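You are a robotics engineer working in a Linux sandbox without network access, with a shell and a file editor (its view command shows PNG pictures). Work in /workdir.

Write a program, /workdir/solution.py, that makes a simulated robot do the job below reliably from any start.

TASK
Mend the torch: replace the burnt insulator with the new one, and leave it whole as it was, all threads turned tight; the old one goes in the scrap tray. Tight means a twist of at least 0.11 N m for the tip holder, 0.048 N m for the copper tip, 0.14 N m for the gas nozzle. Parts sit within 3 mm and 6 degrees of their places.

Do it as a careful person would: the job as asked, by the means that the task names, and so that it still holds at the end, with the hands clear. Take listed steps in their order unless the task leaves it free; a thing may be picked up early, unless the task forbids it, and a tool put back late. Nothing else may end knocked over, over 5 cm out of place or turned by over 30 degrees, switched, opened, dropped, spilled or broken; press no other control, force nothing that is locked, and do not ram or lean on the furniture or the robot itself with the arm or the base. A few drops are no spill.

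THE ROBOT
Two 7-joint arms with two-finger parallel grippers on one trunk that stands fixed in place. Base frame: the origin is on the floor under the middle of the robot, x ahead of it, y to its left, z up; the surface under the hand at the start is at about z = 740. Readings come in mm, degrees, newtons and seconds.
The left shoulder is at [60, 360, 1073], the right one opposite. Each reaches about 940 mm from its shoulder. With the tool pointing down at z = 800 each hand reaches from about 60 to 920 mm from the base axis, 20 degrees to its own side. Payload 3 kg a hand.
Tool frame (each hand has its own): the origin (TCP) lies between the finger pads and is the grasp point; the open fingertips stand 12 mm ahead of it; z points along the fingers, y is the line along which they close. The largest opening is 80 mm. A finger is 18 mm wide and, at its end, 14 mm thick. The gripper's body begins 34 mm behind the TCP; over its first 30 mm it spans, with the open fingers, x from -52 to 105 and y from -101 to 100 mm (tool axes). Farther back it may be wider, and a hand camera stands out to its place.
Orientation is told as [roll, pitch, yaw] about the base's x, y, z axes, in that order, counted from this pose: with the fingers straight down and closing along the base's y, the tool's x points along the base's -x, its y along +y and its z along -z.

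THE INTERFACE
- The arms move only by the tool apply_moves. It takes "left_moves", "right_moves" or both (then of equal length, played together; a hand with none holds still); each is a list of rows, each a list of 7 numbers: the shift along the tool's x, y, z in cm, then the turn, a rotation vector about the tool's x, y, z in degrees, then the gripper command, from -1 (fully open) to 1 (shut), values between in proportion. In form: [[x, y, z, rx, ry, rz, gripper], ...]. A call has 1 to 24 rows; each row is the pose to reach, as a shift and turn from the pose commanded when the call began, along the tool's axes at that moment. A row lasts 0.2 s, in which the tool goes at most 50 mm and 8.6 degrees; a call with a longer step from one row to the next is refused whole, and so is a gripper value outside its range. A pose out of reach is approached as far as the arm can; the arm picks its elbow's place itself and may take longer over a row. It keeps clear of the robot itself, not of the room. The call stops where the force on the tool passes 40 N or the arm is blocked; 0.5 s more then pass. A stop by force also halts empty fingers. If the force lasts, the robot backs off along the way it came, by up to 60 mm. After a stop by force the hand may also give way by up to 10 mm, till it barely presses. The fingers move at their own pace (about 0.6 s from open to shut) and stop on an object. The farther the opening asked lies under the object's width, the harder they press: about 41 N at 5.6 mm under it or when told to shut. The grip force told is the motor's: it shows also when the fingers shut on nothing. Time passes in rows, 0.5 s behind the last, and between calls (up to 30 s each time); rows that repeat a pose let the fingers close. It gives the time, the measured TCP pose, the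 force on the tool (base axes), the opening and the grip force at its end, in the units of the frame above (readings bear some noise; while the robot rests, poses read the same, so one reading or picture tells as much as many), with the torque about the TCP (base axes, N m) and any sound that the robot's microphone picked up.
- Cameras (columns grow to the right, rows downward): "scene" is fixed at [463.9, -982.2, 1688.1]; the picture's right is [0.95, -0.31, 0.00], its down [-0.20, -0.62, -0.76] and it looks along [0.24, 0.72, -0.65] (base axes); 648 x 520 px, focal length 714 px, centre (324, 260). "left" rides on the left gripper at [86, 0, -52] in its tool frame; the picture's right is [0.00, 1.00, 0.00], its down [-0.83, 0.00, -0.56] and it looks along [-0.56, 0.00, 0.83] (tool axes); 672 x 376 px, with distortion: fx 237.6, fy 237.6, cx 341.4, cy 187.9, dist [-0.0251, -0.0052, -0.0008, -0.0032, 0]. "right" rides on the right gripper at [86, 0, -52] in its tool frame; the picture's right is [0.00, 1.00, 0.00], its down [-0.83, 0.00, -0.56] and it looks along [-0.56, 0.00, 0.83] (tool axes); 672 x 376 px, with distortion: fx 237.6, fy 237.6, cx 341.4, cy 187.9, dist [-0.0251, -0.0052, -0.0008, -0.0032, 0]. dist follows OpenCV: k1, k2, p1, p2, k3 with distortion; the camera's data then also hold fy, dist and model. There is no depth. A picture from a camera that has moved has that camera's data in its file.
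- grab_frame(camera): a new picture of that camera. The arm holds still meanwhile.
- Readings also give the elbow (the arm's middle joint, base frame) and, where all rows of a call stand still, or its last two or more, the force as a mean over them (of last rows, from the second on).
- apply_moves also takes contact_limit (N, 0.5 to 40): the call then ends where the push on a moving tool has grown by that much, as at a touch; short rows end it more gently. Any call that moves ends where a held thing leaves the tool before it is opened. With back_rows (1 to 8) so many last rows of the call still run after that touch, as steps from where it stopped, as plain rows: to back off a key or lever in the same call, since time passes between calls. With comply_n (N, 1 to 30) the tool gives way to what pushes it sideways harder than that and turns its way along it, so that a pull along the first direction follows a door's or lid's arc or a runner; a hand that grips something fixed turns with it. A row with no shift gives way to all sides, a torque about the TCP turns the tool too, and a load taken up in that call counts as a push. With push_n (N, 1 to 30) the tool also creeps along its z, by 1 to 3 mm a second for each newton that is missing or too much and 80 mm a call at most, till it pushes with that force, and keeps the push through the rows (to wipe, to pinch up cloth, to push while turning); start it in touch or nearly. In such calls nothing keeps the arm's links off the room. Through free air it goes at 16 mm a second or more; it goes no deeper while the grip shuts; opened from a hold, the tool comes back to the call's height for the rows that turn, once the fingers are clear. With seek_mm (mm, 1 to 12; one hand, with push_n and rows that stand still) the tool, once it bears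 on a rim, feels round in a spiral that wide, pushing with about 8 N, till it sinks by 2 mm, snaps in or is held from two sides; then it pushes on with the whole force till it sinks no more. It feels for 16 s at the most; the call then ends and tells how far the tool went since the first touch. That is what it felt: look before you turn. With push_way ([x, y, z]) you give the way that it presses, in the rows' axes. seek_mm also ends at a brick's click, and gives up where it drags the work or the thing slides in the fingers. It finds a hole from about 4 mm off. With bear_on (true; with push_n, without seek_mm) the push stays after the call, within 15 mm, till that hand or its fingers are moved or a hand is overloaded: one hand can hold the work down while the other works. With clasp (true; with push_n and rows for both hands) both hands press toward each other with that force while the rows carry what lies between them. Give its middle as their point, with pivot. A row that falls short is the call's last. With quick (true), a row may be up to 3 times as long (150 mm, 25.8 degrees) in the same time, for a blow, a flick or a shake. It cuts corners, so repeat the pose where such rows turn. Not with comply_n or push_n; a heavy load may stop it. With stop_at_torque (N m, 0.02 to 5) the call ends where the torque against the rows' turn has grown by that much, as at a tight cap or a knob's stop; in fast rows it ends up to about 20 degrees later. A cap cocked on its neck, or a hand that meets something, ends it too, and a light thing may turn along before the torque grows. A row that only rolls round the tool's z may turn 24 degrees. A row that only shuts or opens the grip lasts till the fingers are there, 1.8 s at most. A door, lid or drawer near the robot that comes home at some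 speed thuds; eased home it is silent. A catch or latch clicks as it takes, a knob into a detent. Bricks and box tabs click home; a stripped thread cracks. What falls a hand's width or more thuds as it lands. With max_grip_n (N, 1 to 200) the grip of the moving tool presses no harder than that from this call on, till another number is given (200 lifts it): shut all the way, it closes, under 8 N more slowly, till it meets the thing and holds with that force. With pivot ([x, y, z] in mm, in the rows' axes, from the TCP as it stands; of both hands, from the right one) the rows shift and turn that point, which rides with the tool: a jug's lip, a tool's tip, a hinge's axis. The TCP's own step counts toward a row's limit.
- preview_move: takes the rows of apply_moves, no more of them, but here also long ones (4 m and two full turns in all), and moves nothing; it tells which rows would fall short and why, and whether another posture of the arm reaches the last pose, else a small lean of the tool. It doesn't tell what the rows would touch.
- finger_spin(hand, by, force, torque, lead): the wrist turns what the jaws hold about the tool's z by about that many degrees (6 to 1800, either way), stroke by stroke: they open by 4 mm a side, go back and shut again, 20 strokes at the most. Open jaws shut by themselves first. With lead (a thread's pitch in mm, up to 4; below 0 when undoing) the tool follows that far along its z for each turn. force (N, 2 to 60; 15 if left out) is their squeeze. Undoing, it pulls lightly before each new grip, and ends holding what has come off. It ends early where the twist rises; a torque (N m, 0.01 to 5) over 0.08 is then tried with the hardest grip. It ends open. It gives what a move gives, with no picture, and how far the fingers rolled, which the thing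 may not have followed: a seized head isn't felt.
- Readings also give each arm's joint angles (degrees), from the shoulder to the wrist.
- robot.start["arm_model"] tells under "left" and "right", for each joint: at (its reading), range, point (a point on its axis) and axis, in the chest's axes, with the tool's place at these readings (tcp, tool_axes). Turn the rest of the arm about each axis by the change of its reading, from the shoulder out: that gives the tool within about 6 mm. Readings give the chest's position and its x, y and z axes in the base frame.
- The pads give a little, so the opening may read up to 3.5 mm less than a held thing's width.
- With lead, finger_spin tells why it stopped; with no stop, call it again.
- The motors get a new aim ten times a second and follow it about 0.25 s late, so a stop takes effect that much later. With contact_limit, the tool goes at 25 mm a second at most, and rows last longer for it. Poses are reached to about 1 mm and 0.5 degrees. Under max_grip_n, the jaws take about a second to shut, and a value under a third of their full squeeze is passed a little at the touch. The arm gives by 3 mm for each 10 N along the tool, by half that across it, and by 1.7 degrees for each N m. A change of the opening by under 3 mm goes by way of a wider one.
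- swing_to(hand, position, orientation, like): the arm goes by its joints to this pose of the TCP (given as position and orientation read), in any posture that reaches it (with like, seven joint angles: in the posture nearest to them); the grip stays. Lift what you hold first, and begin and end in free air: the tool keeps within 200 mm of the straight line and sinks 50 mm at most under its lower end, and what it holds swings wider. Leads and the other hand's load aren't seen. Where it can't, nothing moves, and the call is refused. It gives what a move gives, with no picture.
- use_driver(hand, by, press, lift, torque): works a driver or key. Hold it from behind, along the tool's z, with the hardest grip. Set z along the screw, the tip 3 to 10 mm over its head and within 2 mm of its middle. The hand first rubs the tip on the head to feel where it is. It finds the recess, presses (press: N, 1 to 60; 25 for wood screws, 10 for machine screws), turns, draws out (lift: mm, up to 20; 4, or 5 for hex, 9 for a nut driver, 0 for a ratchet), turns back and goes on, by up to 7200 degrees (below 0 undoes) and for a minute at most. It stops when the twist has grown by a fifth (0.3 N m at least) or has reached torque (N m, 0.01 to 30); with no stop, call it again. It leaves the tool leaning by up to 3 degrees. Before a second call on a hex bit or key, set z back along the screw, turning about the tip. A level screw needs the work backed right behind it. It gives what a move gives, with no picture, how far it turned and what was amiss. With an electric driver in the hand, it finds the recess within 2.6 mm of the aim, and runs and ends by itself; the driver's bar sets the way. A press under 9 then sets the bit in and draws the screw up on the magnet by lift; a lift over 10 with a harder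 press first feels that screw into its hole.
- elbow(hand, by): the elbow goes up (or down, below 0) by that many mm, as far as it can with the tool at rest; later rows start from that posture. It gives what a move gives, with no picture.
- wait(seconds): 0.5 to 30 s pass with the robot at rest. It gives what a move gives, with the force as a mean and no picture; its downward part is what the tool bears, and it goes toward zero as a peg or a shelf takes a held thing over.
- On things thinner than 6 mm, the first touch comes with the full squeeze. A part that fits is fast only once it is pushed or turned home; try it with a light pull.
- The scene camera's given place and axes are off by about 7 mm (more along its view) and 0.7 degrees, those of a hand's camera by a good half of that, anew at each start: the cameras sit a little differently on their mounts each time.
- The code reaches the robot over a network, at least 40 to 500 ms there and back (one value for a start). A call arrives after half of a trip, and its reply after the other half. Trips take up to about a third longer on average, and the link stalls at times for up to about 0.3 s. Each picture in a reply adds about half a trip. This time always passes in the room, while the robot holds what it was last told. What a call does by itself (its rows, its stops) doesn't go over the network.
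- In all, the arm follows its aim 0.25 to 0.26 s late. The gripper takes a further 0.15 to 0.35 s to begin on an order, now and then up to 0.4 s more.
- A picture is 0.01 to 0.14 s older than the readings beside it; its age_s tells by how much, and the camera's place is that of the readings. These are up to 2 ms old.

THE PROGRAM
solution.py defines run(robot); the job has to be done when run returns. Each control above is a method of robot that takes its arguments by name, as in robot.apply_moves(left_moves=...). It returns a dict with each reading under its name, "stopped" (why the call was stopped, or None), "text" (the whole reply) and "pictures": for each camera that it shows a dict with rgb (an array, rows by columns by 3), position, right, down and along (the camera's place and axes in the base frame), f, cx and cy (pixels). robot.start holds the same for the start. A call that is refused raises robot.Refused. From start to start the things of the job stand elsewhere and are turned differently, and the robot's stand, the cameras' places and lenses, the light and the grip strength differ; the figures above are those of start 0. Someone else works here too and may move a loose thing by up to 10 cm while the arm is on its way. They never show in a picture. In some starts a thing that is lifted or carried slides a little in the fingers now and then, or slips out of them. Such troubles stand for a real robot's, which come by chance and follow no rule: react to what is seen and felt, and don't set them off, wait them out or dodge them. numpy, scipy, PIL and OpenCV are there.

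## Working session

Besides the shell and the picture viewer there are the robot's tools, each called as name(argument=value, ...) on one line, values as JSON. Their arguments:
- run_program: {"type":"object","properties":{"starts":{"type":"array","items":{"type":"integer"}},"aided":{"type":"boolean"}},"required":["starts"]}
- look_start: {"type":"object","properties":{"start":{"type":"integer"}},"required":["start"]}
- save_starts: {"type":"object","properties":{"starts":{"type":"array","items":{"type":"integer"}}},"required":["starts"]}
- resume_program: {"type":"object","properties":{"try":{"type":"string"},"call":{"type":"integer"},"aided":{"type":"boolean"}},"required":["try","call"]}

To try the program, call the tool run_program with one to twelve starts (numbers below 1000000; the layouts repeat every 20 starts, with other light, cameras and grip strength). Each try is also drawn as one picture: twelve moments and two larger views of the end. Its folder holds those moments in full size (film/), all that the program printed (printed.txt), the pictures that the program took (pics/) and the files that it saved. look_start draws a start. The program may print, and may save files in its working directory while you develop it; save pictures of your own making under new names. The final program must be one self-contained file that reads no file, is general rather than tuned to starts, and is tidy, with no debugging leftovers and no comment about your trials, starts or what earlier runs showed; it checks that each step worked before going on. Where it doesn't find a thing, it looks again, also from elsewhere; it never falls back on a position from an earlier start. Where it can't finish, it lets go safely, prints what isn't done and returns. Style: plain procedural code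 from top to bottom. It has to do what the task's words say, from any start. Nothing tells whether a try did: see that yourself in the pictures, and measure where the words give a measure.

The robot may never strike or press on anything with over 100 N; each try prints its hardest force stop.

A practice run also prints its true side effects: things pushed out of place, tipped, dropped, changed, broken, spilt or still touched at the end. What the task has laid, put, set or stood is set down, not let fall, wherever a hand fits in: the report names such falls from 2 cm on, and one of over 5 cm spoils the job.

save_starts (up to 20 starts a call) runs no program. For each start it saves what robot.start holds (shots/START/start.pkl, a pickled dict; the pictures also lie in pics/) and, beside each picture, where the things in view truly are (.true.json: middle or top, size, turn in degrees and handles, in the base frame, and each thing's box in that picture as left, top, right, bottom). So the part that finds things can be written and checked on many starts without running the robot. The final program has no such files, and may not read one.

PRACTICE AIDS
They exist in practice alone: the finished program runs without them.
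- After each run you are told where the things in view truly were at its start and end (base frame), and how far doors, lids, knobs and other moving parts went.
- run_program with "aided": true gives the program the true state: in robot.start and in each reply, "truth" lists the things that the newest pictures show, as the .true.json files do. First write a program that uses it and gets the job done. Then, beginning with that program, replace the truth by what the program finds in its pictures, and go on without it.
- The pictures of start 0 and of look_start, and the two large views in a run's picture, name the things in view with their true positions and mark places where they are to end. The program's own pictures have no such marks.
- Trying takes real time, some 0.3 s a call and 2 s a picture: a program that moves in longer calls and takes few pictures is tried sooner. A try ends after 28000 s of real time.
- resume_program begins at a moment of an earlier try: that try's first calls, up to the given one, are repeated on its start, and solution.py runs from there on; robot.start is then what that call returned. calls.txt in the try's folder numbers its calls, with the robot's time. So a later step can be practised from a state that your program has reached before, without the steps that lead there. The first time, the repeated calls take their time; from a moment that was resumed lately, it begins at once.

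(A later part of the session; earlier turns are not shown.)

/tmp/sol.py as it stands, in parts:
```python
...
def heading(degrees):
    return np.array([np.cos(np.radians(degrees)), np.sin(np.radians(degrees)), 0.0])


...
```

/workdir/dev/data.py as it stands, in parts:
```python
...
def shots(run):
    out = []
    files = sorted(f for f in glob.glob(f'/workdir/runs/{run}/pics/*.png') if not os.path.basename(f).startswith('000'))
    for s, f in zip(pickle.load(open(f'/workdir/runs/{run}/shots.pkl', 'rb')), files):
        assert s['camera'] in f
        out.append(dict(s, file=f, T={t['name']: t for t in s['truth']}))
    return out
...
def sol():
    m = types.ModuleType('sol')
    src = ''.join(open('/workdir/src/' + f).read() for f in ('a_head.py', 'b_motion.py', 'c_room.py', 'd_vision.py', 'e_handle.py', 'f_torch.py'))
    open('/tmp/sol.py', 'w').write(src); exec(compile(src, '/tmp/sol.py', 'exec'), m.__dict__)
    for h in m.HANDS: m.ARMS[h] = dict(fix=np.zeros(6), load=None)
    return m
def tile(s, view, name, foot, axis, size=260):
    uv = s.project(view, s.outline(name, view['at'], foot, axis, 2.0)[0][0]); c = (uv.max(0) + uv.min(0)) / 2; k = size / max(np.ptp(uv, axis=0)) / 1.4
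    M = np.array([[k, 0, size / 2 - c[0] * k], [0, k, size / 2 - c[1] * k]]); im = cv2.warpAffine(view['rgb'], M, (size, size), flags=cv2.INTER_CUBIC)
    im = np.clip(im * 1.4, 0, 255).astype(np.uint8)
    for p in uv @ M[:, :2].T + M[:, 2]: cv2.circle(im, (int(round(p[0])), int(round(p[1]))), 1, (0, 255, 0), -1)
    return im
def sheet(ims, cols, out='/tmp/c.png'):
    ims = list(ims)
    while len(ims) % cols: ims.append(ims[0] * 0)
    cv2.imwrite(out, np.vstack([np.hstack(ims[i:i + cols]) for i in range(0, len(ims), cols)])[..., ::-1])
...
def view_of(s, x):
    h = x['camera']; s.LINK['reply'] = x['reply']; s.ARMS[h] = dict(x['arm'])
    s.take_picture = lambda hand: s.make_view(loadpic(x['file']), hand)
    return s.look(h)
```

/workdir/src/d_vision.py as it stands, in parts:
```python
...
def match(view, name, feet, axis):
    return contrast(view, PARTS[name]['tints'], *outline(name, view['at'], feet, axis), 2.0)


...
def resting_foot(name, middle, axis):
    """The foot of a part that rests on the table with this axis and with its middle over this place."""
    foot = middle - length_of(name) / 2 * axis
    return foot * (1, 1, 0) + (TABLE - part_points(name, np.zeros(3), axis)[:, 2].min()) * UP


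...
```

```bash
cd /workdir && show(){ awk -v a=$2 -v b=$3 '{n=$1+0; if(n>0)c=n; if(c>=a&&c<=b)print}' runs/$1/log.txt | cut -c1-${4:-210}; }; declare -f show > dev/show.sh; show 026_start31 44 72 260; echo; show 026_start32 92 104; echo; show 026_start32 286 364 230
```

```text
 44 110 r turn<unscrew<take_off [760.2, -50.2, 867.4] [0.0, -0.1, 113.8] F[-1.0, -0.9, 3.2] T-0.04 op28.3/42  
 45 114 r regrip<unscrew<take_off [760.0, -50.4, 866.5] [0.2, 0.0, -66.1] F[-0.3, 0.4, -0.6] T-0.06 op28.3/43  
 46 117 r turn<unscrew<take_off [759.9, -49.8, 867.4] [0.1, 0.0, 113.8] F[0.0, -0.8, 1.6] T-0.01 op28.3/43  
 47 118 r comes_off<unscrew<take_off [760.0, -50.2, 870.7] [0.2, 0.0, 113.9] F[0.5, -0.3, -2.0] T0.01 op28.3/43  
   # nozzle off at 0.0
 48 121 r take_off<strip [759.6, -50.1, 927.3] [0.1, 0.1, 113.9] F[-0.6, -1.0, 0.5] T0.03 op0.0/29 row 13 : the held thing left the tool; the commanded pose is 
   # Trouble: the nozzle slipped from the fingers
 49 122 r set_gap<regroup [759.9, -50.0, 927.4] [0.1, 0.1, 113.9] F[-0.1, -0.1, -0.2] T-0.01 op13.8/0  
 50 125 r regroup [760.0, -49.7, 988.1] [0.1, 0.0, 113.9] F[-0.2, -0.6, 0.3] T0.01 op13.8/0  
 51 128 r travel<reach_onto_torch<find_dropped [759.5, -49.8, 924.5] [0.1, 0.3, 23.8] F[-0.4, 0.7, -0.1] T0.06 op44.0/0  
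 52 131 r reach_onto_torch<find_dropped<regroup [760.2, -50.1, 867.9] [0.1, 0.3, 24.0] F[-0.8, 0.6, 0.5] T0.03 op44.0/0  
 53 134 r set_gap<find_dropped<regroup [760.2, -50.2, 867.5] [0.1, 0.2, 24.0] F[0.1, 0.7, 0.3] T-0.01 op28.7/26  
 54 135 r set_gap<leave_torch<find_dropped [760.2, -50.2, 867.5] [0.1, 0.2, 24.0] F[0.7, 0.3, -0.1] T0.01 op42.0/0  
 55 137 r leave_torch<find_dropped<regroup [760.3, -49.8, 928.8] [0.1, 0.2, 24.0] F[0.9, -0.1, -0.4] T-0.02 op42.0/0  
 56 140 r travel<reach_onto_torch<unscrew [759.9, -49.6, 924.1] [0.1, 0.1, -66.4] F[-0.1, 0.7, 0.2] T0.00 op43.8/0  
 57 143 r reach_onto_torch<unscrew<take_off [760.2, -50.3, 867.4] [0.1, 0.1, -66.1] F[-0.4, 0.4, 0.6] T0.00 op43.8/0  
 58 145 r regrip<unscrew<take_off [760.1, -50.4, 867.4] [0.1, 0.1, -66.1] F[-0.4, 0.2, -0.2] T0.01 op28.6/43  
 59 147 r turn<unscrew<take_off [760.0, -50.3, 868.1] [0.0, 0.2, 113.2] F[0.5, -0.2, 0.0] T-0.30 op28.6/43  
 60 149 r comes_off<unscrew<take_off [760.5, -50.1, 872.5] [0.0, 0.1, 113.6] F[0.2, 0.0, -1.7] T0.03 op28.6/43  
   # nozzle off at -0.5
 61 154 r take_off<strip [760.2, -50.1, 990.4] [0.1, 0.1, 113.6] F[-0.1, 0.5, -1.6] T-0.02 op28.6/43  
 62 PIC right take_off<strip | nins [669, -184, 746] y126 t0; gdif [760, -51, 849] y-91 t0; thol [760, -50, 844] y-90 t0; ctip [760, -50, 870] y-90 t0; gnoz [760, -50, 975] y-65 t0; bins [760, -50, 824] y-90 t0; stra [733, 47, 755] y87 t0
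 63 155 r travel<hover<park [759.7, -49.9, 1004.8] [0.1, 0.2, 113.6] F[-0.1, -0.2, -0.3] T-0.02 op28.6/43  
 64 158 r travel<hover<park [570.5, -80.5, 1005.5] [0.0, 0.0, 34.0] F[-0.1, 0.4, -0.5] T0.00 op28.6/43  
 65 160 r travel<hover<park [569.6, -80.1, 869.9] [0.0, 0.0, 33.5] F[-0.1, 0.6, -1.3] T0.00 op28.6/43  
 66 PIC right park<strip | nins [669, -184, 746] y126 t0; thol [760, -50, 844] y-90 t0; ctip [760, -50, 870] y-90 t0; gnoz [570, -80, 855] y-145 t0; bins [760, -50, 824] y-90 t0; stra [733, 47, 755] y87 t0
 67 164 r set_down<park<strip [570.4, -79.8, 803.3] [0.0, 0.0, 33.5] F[0.1, 0.4, -0.6] T0.00 op28.6/43  
 68 167 r lower_until_touch<set_down<park [570.3, -80.2, 796.4] [0.0, 0.0, 33.5] F[-0.2, -0.1, -0.2] T0.00 op28.6/43 row 8 : F changed by as much as was asked; the commanded pos 
   # touch 1.4
 69 168 r set_gap<let_go<set_down [570.3, -80.2, 796.4] [0.0, 0.0, 33.5] F[0.0, 0.9, -0.2] T0.00 op39.9/0  
 70 170 r let_go<set_down<park [569.7, -80.7, 863.5] [0.0, 0.0, 33.5] F[0.7, -0.6, -0.5] T-0.01 op39.9/0  
 71 PIC right sight<park<strip | nins [669, -184, 746] y126 t0; gdif [760, -51, 849] y-91 t0; thol [760, -50, 844] y-90 t0; ctip [760, -50, 870] y-90 t0; gnoz [570, -80, 781] y-145 t0; bins [760, -50, 824] y-90 t0; stra [733, 47, 755] y87 t0
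   # find nozzle [570.  -80.  781.2] 0.93
 72 172 r travel<reach_onto_torch<take_off [760.8, -50.6, 920.4] [0.0, 0.1, 23.7] F[1.1, 0.6, 0.8] T0.02 op35.4/0  

 92 218 l turn<unscrew<take_off [609.9, 49.5, 861.9] [-0.2, 0.0, 60.8] F[0.4, -1.0, 3.1] T0.03 op12.0/51  
 93 222 l regrip<unscrew<take_off [609.9, 49.6, 861.3] [0.0, 0.2, -119.6] F[-0.4, 0.6, 0.0] T-0.02 op12.0/51  
 94 224 l turn<unscrew<take_off [610.6, 49.8, 861.8] [0.1, 0.1, 60.6] F[-2.4, 1.6, 0.2] T-0.01 op12.0/51  
 95 226 l comes_off<unscrew<take_off [610.0, 49.6, 867.1] [0.0, 0.1, 60.5] F[0.0, 0.6, -0.4] T-0.02 op12.0/51  
   # holder off at 0.0
 96 228 l take_off<strip [609.6, 49.4, 914.0] [0.0, 0.1, 60.5] F[-0.1, -0.5, -0.3] T-0.04 op9.1/51  
 97 PIC left take_off<strip | nins [576, 103, 746] y-116 t0; thol [609, 49, 870] y-94 t1; ctip [609, 49, 895] y-94 t1; gnoz [690, 191, 781] y-166 t0; bins [610, 50, 824] y-90 t0; stra [452, 167, 755] y99 t0
   # SLID holder [ 0.8  0.3 31. ] 1 pic 97
 98 230 l travel<hover<park [609.9, 49.7, 931.8] [0.0, 0.1, 60.5] F[-0.1, 0.1, -1.0] T-0.02 op9.0/51  
 99 233 l travel<hover<park [599.5, 320.8, 930.8] [0.1, -0.1, -8.8] F[0.3, -0.3, -1.1] T0.02 op9.0/51  
100 234 l travel<hover<park [598.5, 320.9, 842.1] [0.2, -0.2, -9.2] F[0.2, 0.1, 0.1] T-0.02 op9.0/51  
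101 PIC left park<strip | nins [576, 103, 746] y-116 t0; thol [597, 321, 798] y-164 t0; ctip [598, 321, 823] y-164 t0; gnoz [690, 191, 781] y-166 t0; bins [610, 50, 824] y-90 t0; stra [452, 167, 755] y99 t0
   # SLID holder [ 1.7 -0.2 31.1] 0 pic 101
102 238 l set_down<park<strip [600.4, 320.3, 798.5] [0.2, -0.1, -9.2] F[-0.2, 0.2, -0.2] T0.01 op9.0/51 row 13 : F changed by as much as was asked; the commanded po 
103 239 l lower_until_touch<set_down<park [599.8, 319.6, 798.4] [0.2, -0.1, -9.2] F[0.2, -0.5, 1.5] T-0.01 op9.0/51 row 2 : F changed by as much as was asked; the commanded pos 
   # touch 31.4
104 241 l set_gap<let_go<set_down [599.8, 319.6, 798.4] [0.2, -0.1, -9.2] F[0.1, 0.4, 0.2] T-0.04 op24.7/0  

286 528 l settle<pick_up<fetch [730.6, 141.6, 789.0] [-0.2, -12.3, -53.2] F[0.8, -0.3, -0.7] T0.00 op42.0/0  
287 530 l pick_up<fetch<take [731.3, 140.8, 755.4] [-0.2, -12.3, -53.2] F[-0.3, 0.6, 0.5] T0.04 op42.0/0  
288 532 l set_gap<pick_up<fetch [731.4, 140.9, 755.6] [-0.2, -12.3, -53.2] F[-0.4, 0.5, -0.3] T0.00 op28.0/30  
289 534 l pick_up<fetch<take [730.4, 140.9, 809.1] [-0.2, -12.0, -53.1] F[-0.6, -0.6, -2.3] T0.04 op28.0/30  
290 PIC left pick_up<fetch<take | nins [610, 50, 824] y81 t0; thol [610, 50, 844] y-116 t0; ctip [610, 50, 870] y-116 t0; gnoz [721, 154, 808] y-143 t90; stra [452, 167, 755] y99 t0
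291 537 l travel<hover<park [625.5, 147.7, 828.5] [-0.2, -12.2, -105.2] F[0.8, 0.1, -1.0] T-0.01 op28.0/30  
292 PIC left park<fetch<take | nins [610, 50, 824] y81 t0; gdif [610, 50, 849] y-97 t0; thol [610, 50, 844] y-116 t0; ctip [610, 50, 870] y-116 t0; gnoz [629, 163, 827] y165 t90; bins [451, 169, 750] y-77 t0; stra [452, 167, 755] 
293 541 l set_down<park<fetch [625.4, 146.2, 763.9] [-0.1, -12.2, -105.1] F[-0.2, 0.1, -2.2] T-0.01 op28.0/31  
294 544 l lower_until_touch<set_down<park [625.2, 146.0, 755.7] [-0.1, -12.2, -105.1] F[-0.4, -0.6, -0.9] T-0.01 op28.0/31 row 10 : F changed by as much as was asked; the commanded po 
   # touch 0.1
295 545 l set_gap<let_go<set_down [624.5, 146.7, 755.7] [-0.1, -12.2, -105.1] F[0.0, 0.0, -0.3] T0.00 op39.9/0  
296 547 l let_go<set_down<park [624.6, 146.2, 808.3] [-0.2, -12.2, -105.1] F[-0.2, -0.5, -0.5] T-0.03 op39.9/0  
297 PIC left sight<park<fetch | nins [610, 50, 824] y81 t0; thol [610, 50, 844] y-116 t0; ctip [610, 50, 870] y-116 t0; gnoz [629, 162, 754] y164 t90; bins [451, 169, 750] y-77 t0; stra [452, 167, 755] y99 t0
   # find nozzle [638.  190.  781.2] 0.28
   #   lying? [630.  162.  754.3] 250 0.63
298 550 l travel<pick_up<fetch [625.6, 149.0, 813.6] [0.1, -0.3, -105.4] F[0.6, 0.2, -0.3] T-0.02 op58.0/0  
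299 PIC left sight<pick_up<fetch | nins [610, 50, 824] y81 t0; ctip [610, 50, 870] y-116 t0; gnoz [629, 162, 754] y164 t90; bins [451, 169, 750] y-77 t0; stra [452, 167, 755] y99 t0
   # find nozzle [638.  193.5 781.2] 0.33
   #   lying? [628.  163.5 754.3] 250 0.66
300 552 l pick_up<fetch<take [623.8, 148.8, 788.7] [0.0, -0.3, -105.4] F[-0.1, 0.7, 0.0] T-0.01 op41.8/0  
301 554 l pick_up<fetch<take [625.6, 148.5, 754.6] [0.0, -0.3, -105.4] F[0.5, -0.6, 0.6] T-0.01 op41.8/0  
302 556 l set_gap<pick_up<fetch [625.2, 148.9, 754.4] [0.0, -0.2, -105.4] F[-0.2, 0.1, -0.1] T0.02 op27.7/30  
303 558 l pick_up<fetch<take [625.1, 149.7, 808.6] [-0.1, -0.3, -105.4] F[0.5, 0.5, -1.6] T0.02 op27.7/31  
304 PIC left pick_up<fetch<take | nins [610, 50, 824] y81 t0; ctip [610, 50, 870] y-116 t0; gnoz [629, 163, 808] y165 t90; bins [451, 169, 750] y-77 t0; stra [452, 167, 755] y99 t0
305 560 l travel<hover<park [625.2, 148.3, 828.8] [0.0, -0.3, -105.4] F[-0.4, -1.2, -1.9] T0.00 op27.7/31  
306 PIC left park<fetch<take | nins [610, 50, 824] y81 t0; thol [610, 50, 844] y-116 t0; ctip [610, 50, 870] y-116 t0; gnoz [629, 161, 828] y165 t90; bins [451, 169, 750] y-77 t0; stra [452, 167, 755] y99 t0
307 564 l set_down<park<fetch [625.4, 147.8, 762.2] [0.0, -0.3, -105.4] F[0.1, 0.3, -1.5] T0.03 op27.8/31  
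308 566 l lower_until_touch<set_down<park [626.0, 147.1, 754.6] [0.0, -0.3, -105.4] F[-0.6, -0.5, -0.1] T0.01 op27.7/31 row 9 : F changed by as much as was asked; the commanded pos 
   # touch 0.2
309 568 l set_gap<let_go<set_down [626.1, 147.2, 754.6] [0.0, -0.3, -105.4] F[-1.1, -0.3, 0.0] T0.00 op39.8/0  
310 570 l let_go<set_down<park [625.0, 146.7, 808.5] [-0.1, -0.3, -105.4] F[0.1, 0.2, 0.1] T0.02 op39.8/0  
311 PIC left sight<park<fetch | nins [610, 50, 824] y81 t0; ctip [610, 50, 870] y-116 t0; gnoz [630, 160, 754] y165 t90; bins [451, 169, 750] y-77 t0; stra [452, 167, 755] y99 t0
   # find nozzle [638.  188.  781.2] 0.33
   #   lying? [630.  162.  754.3] 70 0.65
312 572 l travel<pick_up<fetch [624.0, 145.8, 897.5] [0.0, -0.3, -105.4] F[-0.4, -0.3, -0.1] T0.00 op39.8/0  
313 578 l travel<pick_up<fetch [634.4, 174.4, 898.7] [0.3, 45.2, 70.2] F[-0.2, -0.1, 0.2] T0.02 op57.9/0  
314 579 l travel<pick_up<fetch [637.4, 174.7, 813.7] [0.2, 45.2, 70.0] F[0.1, 0.3, 0.4] T0.00 op57.9/0  
315 PIC left sight<pick_up<fetch | nins [610, 50, 824] y81 t0; gdif [610, 50, 849] y-97 t0; thol [610, 50, 844] y-116 t0; ctip [610, 50, 870] y-116 t0; gnoz [630, 160, 754] y165 t90; bins [451, 169, 750] y-77 t0; stra [452, 167, 7
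   # find nozzle [626.  150.4 781.2] 0.45
   #   lying? [630.  160.4 754.3] 80 0.64
   # MOVED nozzle [ 5.7 -2.3  0. ]
316 581 l travel<pick_up<fetch [632.8, 174.4, 814.3] [0.3, 45.2, 79.7] F[0.2, -0.2, 0.1] T-0.02 op57.9/0  
317 PIC left sight<pick_up<fetch | nins [610, 50, 824] y81 t0; gdif [610, 50, 849] y-97 t0; thol [610, 50, 844] y-116 t0; ctip [610, 50, 870] y-116 t0; gnoz [630, 160, 754] y165 t90; bins [451, 169, 750] y-77 t0; stra [452, 167, 7
   # find nozzle [625.7 150.  781.2] 0.44
   #   lying? [629.7 162.  754.3] 80 0.67
318 584 l pick_up<fetch<take [633.6, 174.6, 788.4] [-0.3, 45.2, 79.3] F[0.3, -0.2, 0.1] T0.01 op42.0/0  
319 586 l pick_up<fetch<take [631.5, 174.0, 757.4] [-0.3, 45.2, 79.3] F[0.6, -0.8, 0.4] T-0.01 op42.0/0  
320 588 l set_gap<pick_up<fetch [632.0, 174.1, 757.7] [-0.3, 45.2, 79.3] F[0.1, 1.1, 0.2] T-0.01 op27.8/31  
321 590 l pick_up<fetch<take [631.9, 174.2, 812.7] [-0.3, 45.1, 79.3] F[-0.1, -0.6, -1.1] T0.02 op27.8/30  
322 PIC left pick_up<fetch<take | nins [610, 50, 824] y81 t0; gdif [610, 50, 849] y-97 t0; thol [610, 50, 844] y-116 t0; ctip [610, 50, 870] y-116 t0; gnoz [629, 160, 809] y170 t90; bins [451, 169, 750] y-77 t0; stra [452, 167, 75
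323 595 l travel<hover<park [640.5, 198.5, 871.5] [-0.1, -41.0, -20.3] F[-0.3, -0.6, -0.9] T0.03 op27.8/30  
324 PIC left park<fetch<take | nins [610, 50, 824] y81 t0; gdif [610, 50, 849] y-97 t0; thol [610, 50, 844] y-116 t0; ctip [610, 50, 870] y-116 t0; gnoz [643, 199, 857] y115 t176; stra [452, 167, 755] y99 t0
   # SLID nozzle [0.9 1.2 0.5] 172 pic 324
325 599 l set_down<park<fetch [640.8, 200.8, 804.5] [-0.2, -40.9, -20.1] F[0.7, -0.6, -1.5] T0.01 op27.8/30  
326 602 l lower_until_touch<set_down<park [640.1, 199.2, 796.6] [-0.3, -41.0, -20.1] F[-0.3, 0.1, 1.6] T0.02 op27.8/30 row 9 : F changed by as much as was asked; the commanded pos 
   # touch 0.7
327 603 l set_gap<let_go<set_down [639.7, 199.5, 796.6] [-0.3, -40.9, -20.1] F[0.0, 0.0, 0.2] T-0.03 op39.7/0  
328 605 l let_go<set_down<park [639.1, 200.5, 865.1] [-0.3, -40.8, -20.0] F[-0.2, 0.5, 0.5] T-0.01 op39.7/0  
329 PIC left sight<park<fetch | nins [610, 50, 824] y81 t0; gdif [610, 50, 849] y-97 t0; thol [610, 50, 844] y-116 t0; ctip [610, 50, 870] y-116 t0; gnoz [639, 199, 781] y115 t180; stra [452, 167, 755] y99 t0
   # find nozzle [646.  196.  781.2] 0.68
   #   lying? [646.  196.  781.2] None 0.68
330 609 l travel<pick_up<fetch [646.7, 196.2, 867.9] [-0.1, 0.0, -15.6] F[0.0, 0.2, 0.7] T-0.02 op57.8/0  
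331 PIC left sight<pick_up<fetch | nins [610, 50, 824] y81 t0; gdif [610, 50, 849] y-97 t0; thol [610, 50, 844] y-116 t0; ctip [610, 50, 870] y-116 t0; gnoz [639, 199, 781] y115 t180; stra [452, 167, 755] y99 t0
   # find nozzle [642.4 197.8 781.2] 0.62
   #   lying? [642.4 197.8 781.2] None 0.62
   # MOVED nozzle [-3.4  2.5  0. ]
332 611 l travel<pick_up<fetch [643.7, 198.8, 867.3] [-0.1, -0.1, -15.7] F[0.0, 0.1, -1.4] T0.01 op57.8/0  
333 PIC left sight<pick_up<fetch | nins [610, 50, 824] y81 t0; gdif [610, 50, 849] y-97 t0; thol [610, 50, 844] y-116 t0; ctip [610, 50, 870] y-116 t0; gnoz [639, 199, 781] y115 t180; stra [452, 167, 755] y99 t0
   # find nozzle [643.  198.3 781.2] 0.63
   #   lying? [643.  198.3 781.2] None 0.63
334 614 l pick_up<fetch<take [643.2, 197.9, 841.9] [-0.2, 0.1, -15.7] F[0.1, 0.2, 0.2] T0.02 op42.0/0  
335 617 l pick_up<fetch<take [643.2, 197.9, 795.9] [-0.2, 0.1, -15.7] F[0.0, 0.7, 0.1] T0.00 op42.0/0  
336 619 l set_gap<pick_up<fetch [643.2, 198.0, 796.1] [-0.1, 0.1, -15.7] F[0.5, -0.1, 0.6] T0.00 op28.3/31  
337 621 l pick_up<fetch<take [642.6, 197.8, 849.9] [-0.1, 0.1, -15.7] F[0.7, 1.0, -1.9] T-0.01 op28.3/30  
338 PIC left pick_up<fetch<take | nins [610, 50, 824] y81 t0; gdif [610, 50, 849] y-97 t0; thol [610, 50, 844] y-116 t0; ctip [610, 50, 870] y-116 t0; gnoz [639, 199, 836] y116 t180; stra [452, 167, 755] y99 t0
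   # SLID nozzle [ 3.7  0.4 -0.7] 180 pic 338
339 623 l travel<hover<slide_on [642.8, 197.8, 1014.7] [-0.1, 0.2, -15.7] F[-0.5, 0.8, -2.5] T0.04 op28.3/30  
340 626 l travel<hover<slide_on [609.0, 50.5, 1015.2] [-0.1, 0.0, 60.0] F[0.0, 0.0, -2.0] T0.00 op28.4/30  
341 627 l travel<hover<slide_on [608.5, 50.9, 1000.0] [-0.1, 0.0, 60.5] F[-0.8, 0.6, -0.9] T0.01 op28.4/30  
342 PIC left slide_on<screw_on | nins [610, 50, 824] y81 t0; gdif [610, 50, 849] y-97 t0; thol [610, 50, 844] y-116 t0; ctip [610, 50, 870] y-116 t0; gnoz [606, 47, 986] y-168 t180; bins [451, 169, 750] y-77 t0; stra [452, 167, 75
   # SLID nozzle [ 4.5  0.5 -0.6] 180 pic 342
343 631 l slide_on<screw_on [609.9, 50.0, 945.1] [-0.1, 0.0, 60.5] F[1.1, 0.7, -1.6] T0.00 op28.4/30  
344 635 l lower_until_touch<slide_on<screw_on [609.8, 51.1, 912.8] [-0.1, 0.0, 60.5] F[0.9, 1.8, -0.4] T0.02 op28.3/30 row 19 : F changed by as much as was asked; the commanded po 
   # nozzle high by 44.7
345 653 l slide_on<screw_on [610.1, 51.2, 911.7] [-0.1, 0.7, 60.9] F[-2.5, -0.5, 6.6] T-0.03 op27.9/28  ['the left tool went since the first touch: [0.5, 0.1, -1.2]']
   # nozzle after seek 43.6
346 PIC left slide_on<screw_on | nins [610, 50, 824] y81 t0; gdif [610, 50, 849] y-99 t0; thol [610, 50, 844] y-115 t0; ctip [610, 50, 870] y-115 t0; gnoz [608, 48, 899] y-164 t178; bins [451, 169, 750] y-77 t0; stra [452, 167, 75
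   # SLID nozzle [ 3.5  0.5 -1.9] 177 pic 346
347 655 l screw_on [610.3, 48.3, 911.4] [-0.1, 0.9, -120.6] F[-4.6, -0.6, 10.9] T0.04 op27.9/29  
348 657 l comes_off<screw_on [610.0, 48.8, 911.4] [0.1, 0.7, -120.6] F[-0.6, -2.9, -0.4] T-0.03 op27.9/29  
349 658 l comes_off<screw_on [610.0, 48.7, 911.4] [0.1, 0.9, -120.5] F[-2.2, -1.4, 9.6] T-0.02 op27.9/29  
350 662 l regrip<screw_on [614.3, 49.1, 906.7] [0.1, -0.3, -30.4] F[-0.7, -0.1, 3.9] T0.00 op36.8/0 row 15 : F passed its limit at 46 N (the readings are from a 
   # REGRIP FAILED
351 665 l regrip<screw_on [616.1, 48.4, 907.1] [-1.0, -0.8, 16.3] F[0.4, 0.3, 5.7] T-0.05 op36.8/0 row 10 : F passed its limit at 43 N (the readings are from a 
   # REGRIP FAILED
352 667 l regrip<screw_on [618.4, 49.0, 906.9] [-0.8, -0.6, 38.7] F[-0.6, 0.9, 7.1] T-0.02 op36.8/0 row 8 : F passed its limit at 49 N (the readings are from af 
   # REGRIP FAILED
   # Trouble: the nozzle could not be gripped
353 668 l set_gap<regroup [618.5, 50.0, 906.8] [-0.3, -0.6, 38.8] F[-0.9, -0.6, 5.3] T0.01 op51.0/0  
354 672 l regroup [617.9, 50.1, 966.8] [-0.4, -0.6, 38.8] F[0.0, 0.5, -0.5] T-0.01 op51.0/0  
355 676 l travel<reach_onto_torch<unscrew [610.5, 50.5, 923.1] [0.2, -0.1, -119.6] F[0.1, 1.4, 0.0] T-0.02 op43.6/0  
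356 678 l reach_onto_torch<unscrew<take_off [609.7, 50.3, 906.9] [0.2, -0.2, -119.3] F[-0.1, 0.5, 0.0] T-0.02 op43.6/0 row 6 : F changed by as much as was asked; the commanded pos 
   # Trouble: the fingers met something on the way to the nozzle
357 681 l regroup [609.4, 50.0, 967.0] [0.2, -0.2, -119.3] F[-0.4, -0.3, 0.3] T-0.01 op43.6/0  
358 682 l travel<reach_onto_torch<unscrew [609.7, 49.9, 923.6] [0.2, -0.2, -119.3] F[0.9, -0.1, 1.5] T-0.06 op43.6/0  
359 684 l reach_onto_torch<unscrew<take_off [610.4, 50.2, 906.9] [0.2, -0.2, -119.3] F[0.3, -0.7, 1.0] T-0.02 op43.6/0 row 6 : F changed by as much as was asked; the commanded pos 
   # Trouble: the fingers met something on the way to the nozzle
360 687 l regroup [609.5, 50.3, 966.7] [0.2, -0.2, -119.3] F[0.7, 0.1, 0.6] T0.01 op43.6/0  
361 689 l travel<reach_onto_torch<unscrew [608.7, 50.4, 922.3] [0.2, -0.2, -119.3] F[-0.3, 0.2, 0.6] T0.00 op43.6/0  
362 690 l reach_onto_torch<unscrew<take_off [610.4, 50.4, 906.8] [0.2, -0.2, -119.3] F[0.0, 0.5, 1.0] T0.02 op43.6/0 row 6 : F changed by as much as was asked; the commanded pos 
   # Trouble: the fingers met something on the way to the nozzle
363 694 l regroup [609.4, 49.8, 967.1] [0.2, -0.2, -119.3] F[0.5, 0.0, -0.6] T-0.02 op43.6/0  
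364 698 l travel<rest<stand_clear [396.8, 479.5, 1097.5] [-0.3, -0.2, 0.2] F[0.3, 0.5, -0.5] T-0.03 op60.2/0  
   # Not done: screw the gas nozzle on; tighten the gas nozzle
```

```bash
cd /workdir && . dev/show.sh; show 026_start32 266 286 250; cd dev; cat > t_view.py <<'E'
import sys
from data import *
run=sys.argv[1]; ns=[int(a) for a in sys.argv[2:]]
s=sol(); ims=[]
for x in shots(run):
    if x['n'] in ns:
        v=view_of(s,x); im=np.clip(v['rgb']*1.2,0,255).astype(np.uint8); cv2.putText(im,str(x['n']),(5,20),0,.7,(255,255,0),2); ims.append(im)
sheet(ims,2)
E
python t_view.py 026_start32 281 284 297 311 317 331
```

```text
266 PIC left sight<pick_up<fetch | nins [610, 50, 824] y81 t0; gdif [610, 50, 849] y-97 t0; thol [610, 50, 844] y-116 t0; ctip [610, 50, 870] y-116 t0; gnoz [690, 191, 781] y-166 t0; stra [452, 167, 755] y99 t0
   # find nozzle [688.7 190.6 781.2] 0.97
267 502 l pick_up<fetch<take [683.7, 194.4, 841.1] [0.2, 0.6, -11.8] F[-0.4, 0.6, 0.0] T-0.05 op42.1/0  
268 503 l settle<pick_up<fetch [683.0, 194.9, 841.0] [0.2, 0.6, -11.8] F[-0.2, -0.1, 1.0] T0.01 op42.1/0  
269 504 l settle<pick_up<fetch [682.3, 195.3, 842.4] [0.2, 0.6, -11.8] F[-0.1, -0.2, 0.9] T0.00 op42.1/0  
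270 505 l settle<pick_up<fetch [690.1, 191.8, 841.8] [0.2, 0.7, -11.8] F[-0.2, -0.4, 0.2] T0.01 op42.1/0  
271 508 l pick_up<fetch<take [690.5, 192.0, 795.9] [0.2, 0.6, -11.8] F[0.0, -0.4, 0.7] T0.00 op42.1/0  
272 509 l settle<pick_up<fetch [691.1, 191.4, 795.8] [0.2, 0.7, -11.8] F[0.7, -0.4, -0.3] T0.02 op42.1/0  
273 511 l set_gap<pick_up<fetch [691.3, 192.2, 795.8] [0.2, 0.6, -11.8] F[0.0, 0.5, 0.4] T-0.01 op28.9/31  
274 513 l pick_up<fetch<take [691.1, 190.3, 849.6] [0.2, 0.7, -11.9] F[-0.3, 0.2, -1.7] T-0.05 op28.9/31  
275 PIC left pick_up<fetch<take | nins [610, 50, 824] y81 t0; thol [610, 50, 844] y-116 t0; ctip [610, 50, 870] y-116 t0; gnoz [691, 190, 835] y-166 t0; stra [452, 167, 755] y99 t0
276 516 l travel<hover<slide_on [691.1, 190.8, 983.2] [0.5, 0.4, -11.8] F[0.0, 0.8, 0.7] T-0.02 op6.9/0 row 7 : the held thing left the tool; the commanded pose is  
   # Trouble: the nozzle slipped from the fingers
277 517 l set_gap<regroup [691.7, 190.1, 981.5] [-0.1, 0.5, -11.8] F[-1.1, -0.1, 0.6] T-0.01 op21.3/0  
278 PIC left sight<find_dropped<regroup | nins [610, 50, 824] y81 t0; gdif [610, 50, 849] y-97 t0; thol [610, 50, 844] y-116 t0; ctip [610, 50, 870] y-116 t0; gnoz [722, 153, 755] y-143 t90; stra [452, 167, 755] y99 t0
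   # find nozzle [705.1 176.8 781.2] 0.27
   #   lying? [721.1 152.8 754.3] 310 0.7
279 520 l travel<pick_up<fetch [731.2, 141.4, 812.4] [-0.1, -12.1, -53.3] F[-0.2, 0.9, -0.1] T0.01 op57.9/0  
280 PIC left sight<pick_up<fetch | nins [610, 50, 824] y81 t0; gdif [610, 50, 849] y-97 t0; thol [610, 50, 844] y-116 t0; ctip [610, 50, 870] y-116 t0; gnoz [722, 153, 755] y-143 t90; stra [452, 167, 755] y99 t0
   # find nozzle [704.9 177.5 781.2] 0.32
   #   lying? [720.9 155.5 754.3] 310 0.74
   # MOVED nozzle [-2.8  2.9  0. ]
281 522 l travel<pick_up<fetch [728.5, 143.7, 811.9] [-0.1, -12.1, -53.2] F[-1.3, 0.2, 0.2] T0.03 op57.9/0  
282 PIC left sight<pick_up<fetch | nins [610, 50, 824] y81 t0; gdif [610, 50, 849] y-97 t0; thol [610, 50, 844] y-116 t0; ctip [610, 50, 870] y-116 t0; gnoz [722, 153, 755] y-143 t90; stra [452, 167, 755] y99 t0
   # find nozzle [704.  176.3 781.2] 0.34
   #   lying? [722.  152.3 754.3] 310 0.74
283 525 l pick_up<fetch<take [730.7, 140.7, 786.7] [-0.1, -12.3, -53.2] F[-0.2, 0.6, -0.7] T-0.01 op42.0/0  
284 526 l settle<pick_up<fetch [731.1, 140.9, 787.0] [-0.2, -12.3, -53.2] F[0.5, -0.4, 0.1] T0.00 op42.0/0  
285 527 l settle<pick_up<fetch [732.0, 140.3, 786.6] [-0.1, -12.3, -53.2] F[-0.4, 0.0, 0.0] T0.04 op42.0/0  
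286 528 l settle<pick_up<fetch [730.6, 141.6, 789.0] [-0.2, -12.3, -53.2] F[0.8, -0.3, -0.7] T0.00 op42.0/0  
```

View /tmp/c.png

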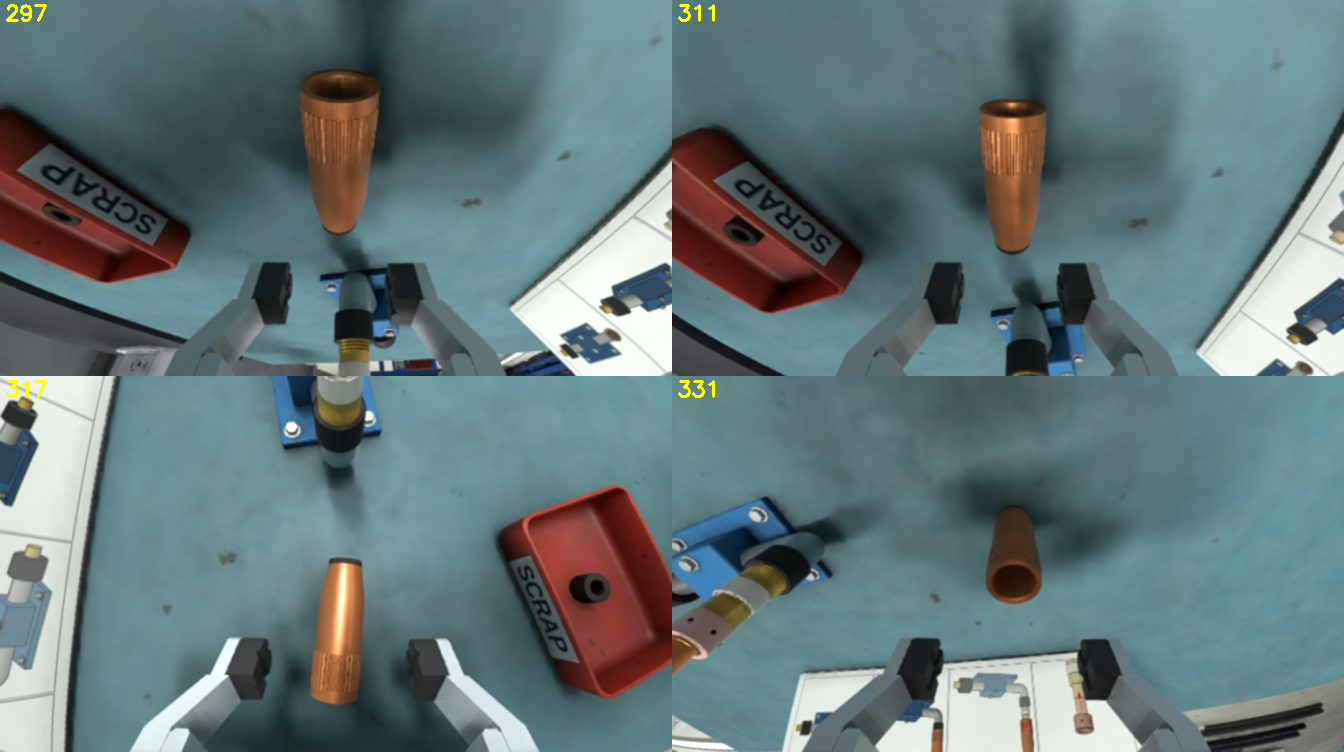

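```bash
cd /workdir/dev && . show.sh; cat > t_ly.py <<'E'
from data import *
s=sol(); ims=[]
for x in shots('026_start32'):
    if x['n'] in (278,280,297,311,317):
        v=view_of(s,x); T=x['T']['gas nozzle']; ax=s.heading(T['yaw']+90); foot=s.resting_foot('nozzle',np.array(T['centre']),ax)
        print(s.match(v,'nozzle',foot,ax), s.match(v,'nozzle',s.resting_foot('nozzle',np.array(T['centre']),-ax),-ax))
        ims.append(tile(s,v,'nozzle',foot,ax))
        ims.append(tile(s,dict(v,rgb=np.dstack([v['tints']['copper'],v['tints']['black'],v['tints']['pink']])*180),'nozzle',foot,ax))
sheet(ims,4)
E
python t_ly.py; cd ..; show 026_start32 250 267 200
```

```text
[0.82] [0.53]
[0.9] [0.35]
[0.91] [0.43]
[0.92] [0.46]
[0.89] [0.52]
250 479 l travel<hover<slide_on [603.2, 58.7, 929.9] [0.0, 0.5, -26.2] F[-0.2, 0.6, 0.1] T-0.02 op19.2/30  
251 PIC left slide_on<put_on | nins [610, 50, 824] y81 t0; gdif [604, 58, 922] y-97 t0; thol [610, 50, 844] y-116 t0; ctip [610, 50, 870] y-116 t0; gnoz [690, 191, 781] y-166 t0; stra [452, 167, 755] 
252 482 l slide_on<put_on [603.7, 59.0, 902.5] [0.0, 0.5, -26.2] F[0.0, 0.4, 0.0] T-0.01 op19.2/31  
253 483 l settle<slide_on<put_on [603.7, 58.7, 902.7] [0.0, 0.5, -26.2] F[0.4, 0.2, -0.3] T0.00 op19.2/30  
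254 484 l settle<slide_on<put_on [604.0, 59.4, 902.5] [0.0, 0.5, -26.2] F[-1.7, -0.3, 0.0] T-0.02 op19.2/31  
255 485 l settle<slide_on<put_on [610.2, 49.0, 904.8] [0.0, 0.6, -26.2] F[-0.5, -0.6, -0.3] T0.01 op19.2/30  
256 486 l settle<slide_on<put_on [609.7, 49.9, 904.8] [0.0, 0.5, -26.2] F[0.4, -0.6, -0.9] T0.01 op19.2/30  
257 492 l lower_until_touch<slide_on<put_on [609.9, 50.5, 857.3] [0.0, 0.6, -26.2] F[-1.2, -0.1, -0.4] T-0.02 op19.2/30  
258 493 l lower_until_touch<slide_on<put_on [609.9, 50.4, 857.0] [0.0, 0.5, -26.2] F[-0.1, 0.1, -0.2] T-0.02 op19.2/30 row 3 : F changed by as much as was asked; the commanded pos 
   # diffuser high by -0.1
259 PIC left slide_on<put_on | nins [610, 50, 824] y81 t0; gdif [610, 50, 849] y-97 t0; thol [610, 50, 844] y-116 t0; ctip [610, 50, 870] y-116 t0; gnoz [690, 191, 781] y-166 t0; stra [452, 167, 755] 
260 494 l set_gap<let_go<put_on [609.2, 49.6, 857.0] [0.0, 0.5, -26.2] F[0.2, 0.1, 0.0] T0.00 op32.3/0  
261 496 l let_go<put_on [609.1, 50.3, 896.6] [0.0, 0.5, -26.2] F[0.6, -1.6, -0.4] T0.00 op32.3/0  
262 PIC left put_on | nins [610, 50, 824] y81 t0; gdif [610, 50, 849] y-97 t0; thol [610, 50, 844] y-116 t0; ctip [610, 50, 870] y-116 t0; gnoz [690, 191, 781] y-166 t0; stra [452, 167, 755] y99 t0
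263 497 l travel<pick_up<fetch [608.9, 50.1, 927.2] [0.0, 0.5, -26.2] F[0.2, -1.1, -0.1] T0.02 op32.3/0  
264 499 l travel<pick_up<fetch [685.0, 194.1, 927.0] [-0.1, 0.7, -11.9] F[-0.1, 0.3, 0.0] T0.02 op58.2/0  
265 500 l travel<pick_up<fetch [683.4, 194.6, 866.6] [0.2, 0.6, -11.9] F[-0.7, -0.9, 0.5] T0.02 op58.2/0  
266 PIC left sight<pick_up<fetch | nins [610, 50, 824] y81 t0; gdif [610, 50, 849] y-97 t0; thol [610, 50, 844] y-116 t0; ctip [610, 50, 870] y-116 t0; gnoz [690, 191, 781] y-166 t0; stra [452, 167, 7
   # find nozzle [688.7 190.6 781.2] 0.97
267 502 l pick_up<fetch<take [683.7, 194.4, 841.1] [0.2, 0.6, -11.8] F[-0.4, 0.6, 0.0] T-0.05 op42.1/0  
```

View /tmp/c.png

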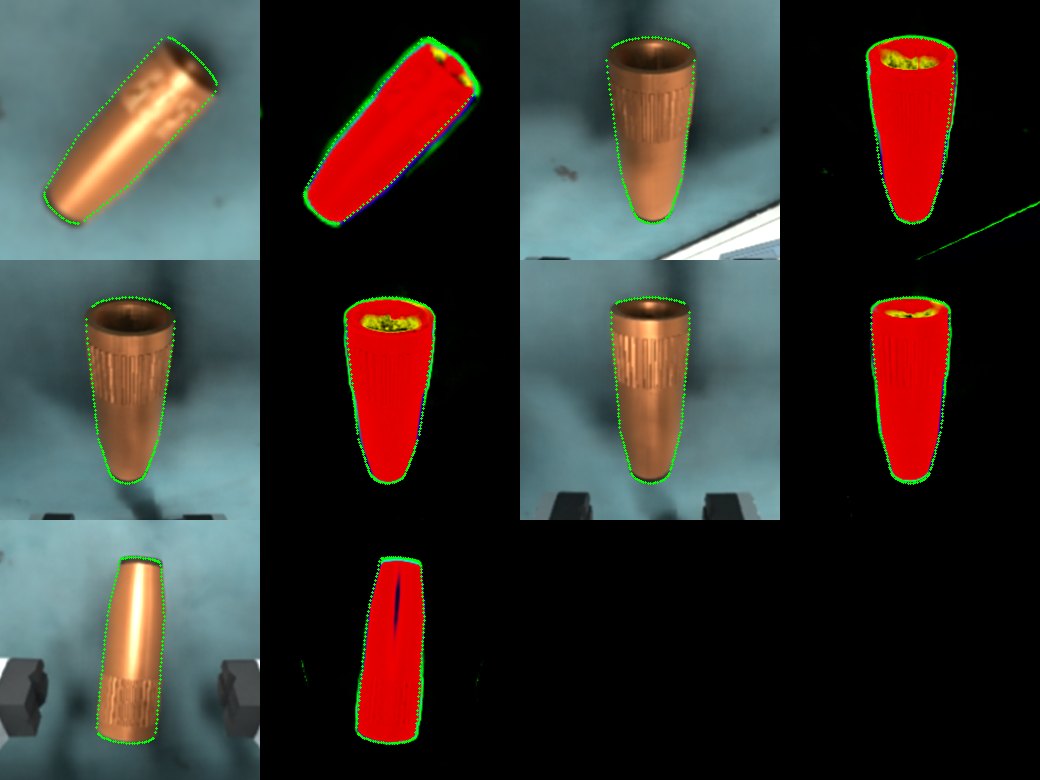

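```bash
cd /workdir && . dev/show.sh; show 026_start32 186 250 215 | grep -v mean_twist; grep -c settle runs/026*/log.txt
```

```text
186 401 l turn_tight<tighten_holder [609.9, 49.8, 845.7] [-0.1, -46.8, 10.9] F[0.0, -1.3, 0.2] T0.14 op18.1/51  
189 404 l turn_tight<tighten_holder [609.7, 49.8, 845.7] [-0.1, -46.8, 8.2] F[-0.2, -2.2, 0.5] T0.10 op18.0/50  
190 405 l turn_tight<tighten_holder [609.9, 49.9, 845.8] [0.0, -46.8, 5.8] F[-0.3, -1.6, 0.4] T0.07 op18.2/51  
191 406 l turn_tight<tighten_holder [610.2, 49.8, 845.8] [-0.1, -46.8, 3.3] F[0.6, -1.4, -0.1] T0.00 op17.9/51  
192 407 l turn_tight<tighten_holder [610.4, 49.8, 846.1] [-0.2, -46.9, 0.7] F[1.7, -2.4, -0.4] T0.01 op17.2/51  
193 408 l turn_tight<tighten_holder [610.1, 49.8, 846.1] [-0.3, -46.8, -1.8] F[0.2, -2.3, 0.5] T-0.09 op17.5/51  
194 409 l turn_tight<tighten_holder [609.9, 49.7, 846.1] [-0.2, -46.8, -4.6] F[2.5, -2.8, -0.2] T-0.08 op16.9/51  
195 410 l turn_tight<tighten_holder [610.1, 49.8, 846.2] [0.0, -46.8, -7.0] F[2.8, -1.1, -0.8] T-0.16 op17.0/51  
196 411 l turn_tight<tighten_holder [609.5, 49.9, 845.9] [0.0, -46.8, -9.5] F[-1.5, -0.7, -0.8] T-0.13 op16.2/52  
197 412 l turn_tight<tighten_holder [609.4, 50.0, 846.0] [-0.1, -46.7, -11.6] F[-2.2, -1.5, -0.3] T0.11 op15.9/51  
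198 413 l turn_tight<tighten_holder [609.5, 50.0, 846.0] [0.0, -46.8, -14.1] F[-3.7, 0.4, 0.2] T0.13 op15.8/51  
201 416 l turn_tight<tighten_holder [609.5, 50.0, 846.1] [0.3, -46.8, -16.8] F[-2.7, 1.0, 0.0] T0.05 op15.8/51  
202 417 l turn_tight<tighten_holder [609.5, 50.0, 846.1] [0.1, -46.8, -19.3] F[-0.6, 0.0, 0.6] T0.20 op15.9/51  
205 420 l turn_tight<tighten_holder [609.5, 50.1, 846.1] [0.1, -47.0, -21.4] F[-0.3, -1.8, 0.5] T0.23 op15.9/51  
208 424 l turn_tight<tighten_holder [609.5, 50.1, 846.1] [0.1, -46.7, -23.4] F[-2.3, -0.1, 0.5] T0.38 op15.9/51  
211 427 l turn_tight<tighten_holder [609.6, 50.1, 846.1] [0.3, -46.3, -25.7] F[-4.9, -1.6, -1.1] T0.33 op16.1/51  
214 430 l turn_tight<tighten_holder [609.7, 50.1, 846.1] [0.2, -46.2, -26.1] F[-4.5, -0.8, -1.0] T0.11 op16.1/51  
215 431 l turn_tight<tighten_holder [609.7, 50.0, 846.1] [0.2, -46.0, -28.0] F[-2.0, -1.6, -5.1] T0.33 op16.1/51  
218 435 l set_gap<tighten_holder [609.8, 50.1, 846.2] [0.1, -46.2, -28.2] F[0.4, -0.1, -0.4] T0.02 op30.2/0  
219 438 l tighten_holder [572.0, 71.2, 918.6] [0.1, -46.4, -28.7] F[-0.8, 0.1, 0.2] T-0.03 op30.2/0  
220 440 l travel<reach_onto_torch<tighten [610.7, 49.6, 921.4] [0.4, 0.6, 3.7] F[0.6, 0.3, 0.4] T-0.03 op29.1/0  
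221 443 l reach_onto_torch<tighten<tighten_tip [611.3, 49.5, 874.4] [0.3, 0.6, 3.7] F[0.5, -1.1, 0.1] T-0.03 op29.1/0  
222 444 l settle<reach_onto_torch<tighten [611.2, 49.6, 874.4] [0.3, 0.6, 3.7] F[0.1, 0.1, 0.1] T0.00 op29.1/0  
223 445 l set_gap<grip<tighten [611.2, 50.0, 874.3] [0.3, 0.6, 3.7] F[-0.6, 1.4, 0.2] T-0.01 op11.2/51  
224 446 l turn_tight<tighten<tighten_tip [611.4, 50.0, 874.3] [0.3, 0.6, 1.7] F[-2.6, 1.8, 0.8] T0.08 op11.2/51  
227 450 l turn_tight<tighten<tighten_tip [611.4, 49.9, 874.3] [0.3, 0.7, -1.0] F[-0.7, 0.5, -0.3] T0.18 op11.2/51  
230 453 l turn_tight<tighten<tighten_tip [611.4, 49.9, 874.3] [0.2, 0.7, -3.3] F[-0.4, 0.5, -1.3] T0.19 op11.2/51  
233 457 l set_gap<leave_torch<tighten [611.4, 49.9, 874.4] [0.2, 0.7, -3.8] F[0.6, -0.2, 0.4] T0.01 op26.1/0  
234 458 l leave_torch<tighten<tighten_tip [612.2, 49.1, 927.6] [0.2, 0.6, -3.8] F[0.1, 0.1, 0.2] T0.01 op26.1/0  
235 PIC left tighten<tighten_tip | nins [610, 50, 824] y81 t0; thol [610, 50, 844] y-116 t0; ctip [610, 50, 870] y-116 t0; gnoz [690, 191, 781] y-166 t0; stra [452, 167, 755] y99 t0
236 460 l travel<pick_up<fetch [438.0, -46.6, 862.4] [0.0, 0.4, -43.4] F[-0.2, -0.1, -0.2] T0.00 op50.3/0  
237 462 l travel<pick_up<fetch [437.2, -45.6, 802.2] [-0.1, 0.5, -43.8] F[-0.6, 0.0, 0.6] T0.00 op50.3/0  
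238 PIC left sight<pick_up<fetch | nins [610, 50, 824] y81 t0; gdif [432, -38, 747] y-114 t0; thol [610, 50, 844] y-116 t0; ctip [610, 50, 870] y-116 t0; gnoz [690, 191, 781] y-166 t0; stra [452, 167, 755] y99 t0
   # find diffuser [431.9 -37.3 747.3] 0.94
239 463 l pick_up<fetch<take [437.6, -46.5, 777.9] [-0.1, 0.5, -43.8] F[0.2, -0.3, -1.0] T-0.03 op33.9/0  
240 464 l settle<pick_up<fetch [437.5, -47.9, 777.8] [-0.1, 0.5, -43.8] F[0.6, -0.3, 0.1] T0.08 op33.9/0  
241 466 l settle<pick_up<fetch [437.3, -47.7, 777.7] [-0.1, 0.5, -43.8] F[0.0, -0.3, -0.5] T0.02 op33.9/0  
242 467 l settle<pick_up<fetch [430.4, -37.5, 774.0] [-0.1, 0.5, -43.8] F[0.2, -0.2, 0.8] T0.01 op33.9/0  
243 468 l pick_up<fetch<take [430.7, -37.4, 754.1] [-0.1, 0.5, -43.8] F[0.7, -0.4, 0.9] T-0.03 op33.9/0  
244 470 l settle<pick_up<fetch [430.9, -37.5, 755.0] [-0.1, 0.5, -43.8] F[-0.6, -0.4, -0.4] T-0.03 op33.9/0  
245 472 l set_gap<pick_up<fetch [431.0, -37.5, 755.1] [-0.1, 0.5, -43.8] F[0.7, -0.4, 0.1] T-0.01 op19.2/30  
246 473 l pick_up<fetch<take [431.1, -38.2, 781.4] [-0.1, 0.5, -43.9] F[0.0, 0.9, -0.4] T0.01 op19.2/31  
247 PIC left pick_up<fetch<take | nins [610, 50, 824] y81 t0; gdif [432, -39, 774] y-114 t0; ctip [610, 50, 870] y-116 t0; gnoz [690, 191, 781] y-166 t0; stra [452, 167, 755] y99 t0
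248 476 l travel<hover<slide_on [432.5, -38.3, 945.1] [-0.1, 0.5, -43.8] F[-0.4, 0.1, 0.6] T-0.03 op19.2/30  
249 478 l travel<hover<slide_on [603.2, 58.9, 945.5] [0.0, 0.3, -26.1] F[-0.6, -0.3, 0.3] T0.05 op19.2/30  
250 479 l travel<hover<slide_on [603.2, 58.7, 929.9] [0.0, 0.5, -26.2] F[-0.2, 0.6, 0.1] T-0.02 op19.2/30  
runs/026_start27/log.txt:0
runs/026_start28/log.txt:1
runs/026_start29/log.txt:11
runs/026_start30/log.txt:0
runs/026_start31/log.txt:1
runs/026_start32/log.txt:18
runs/026_start33/log.txt:5
runs/026_start34/log.txt:26
runs/026_start35/log.txt:3
runs/026_start36/log.txt:2
runs/026_start37/log.txt:15
runs/026_start38/log.txt:26
```

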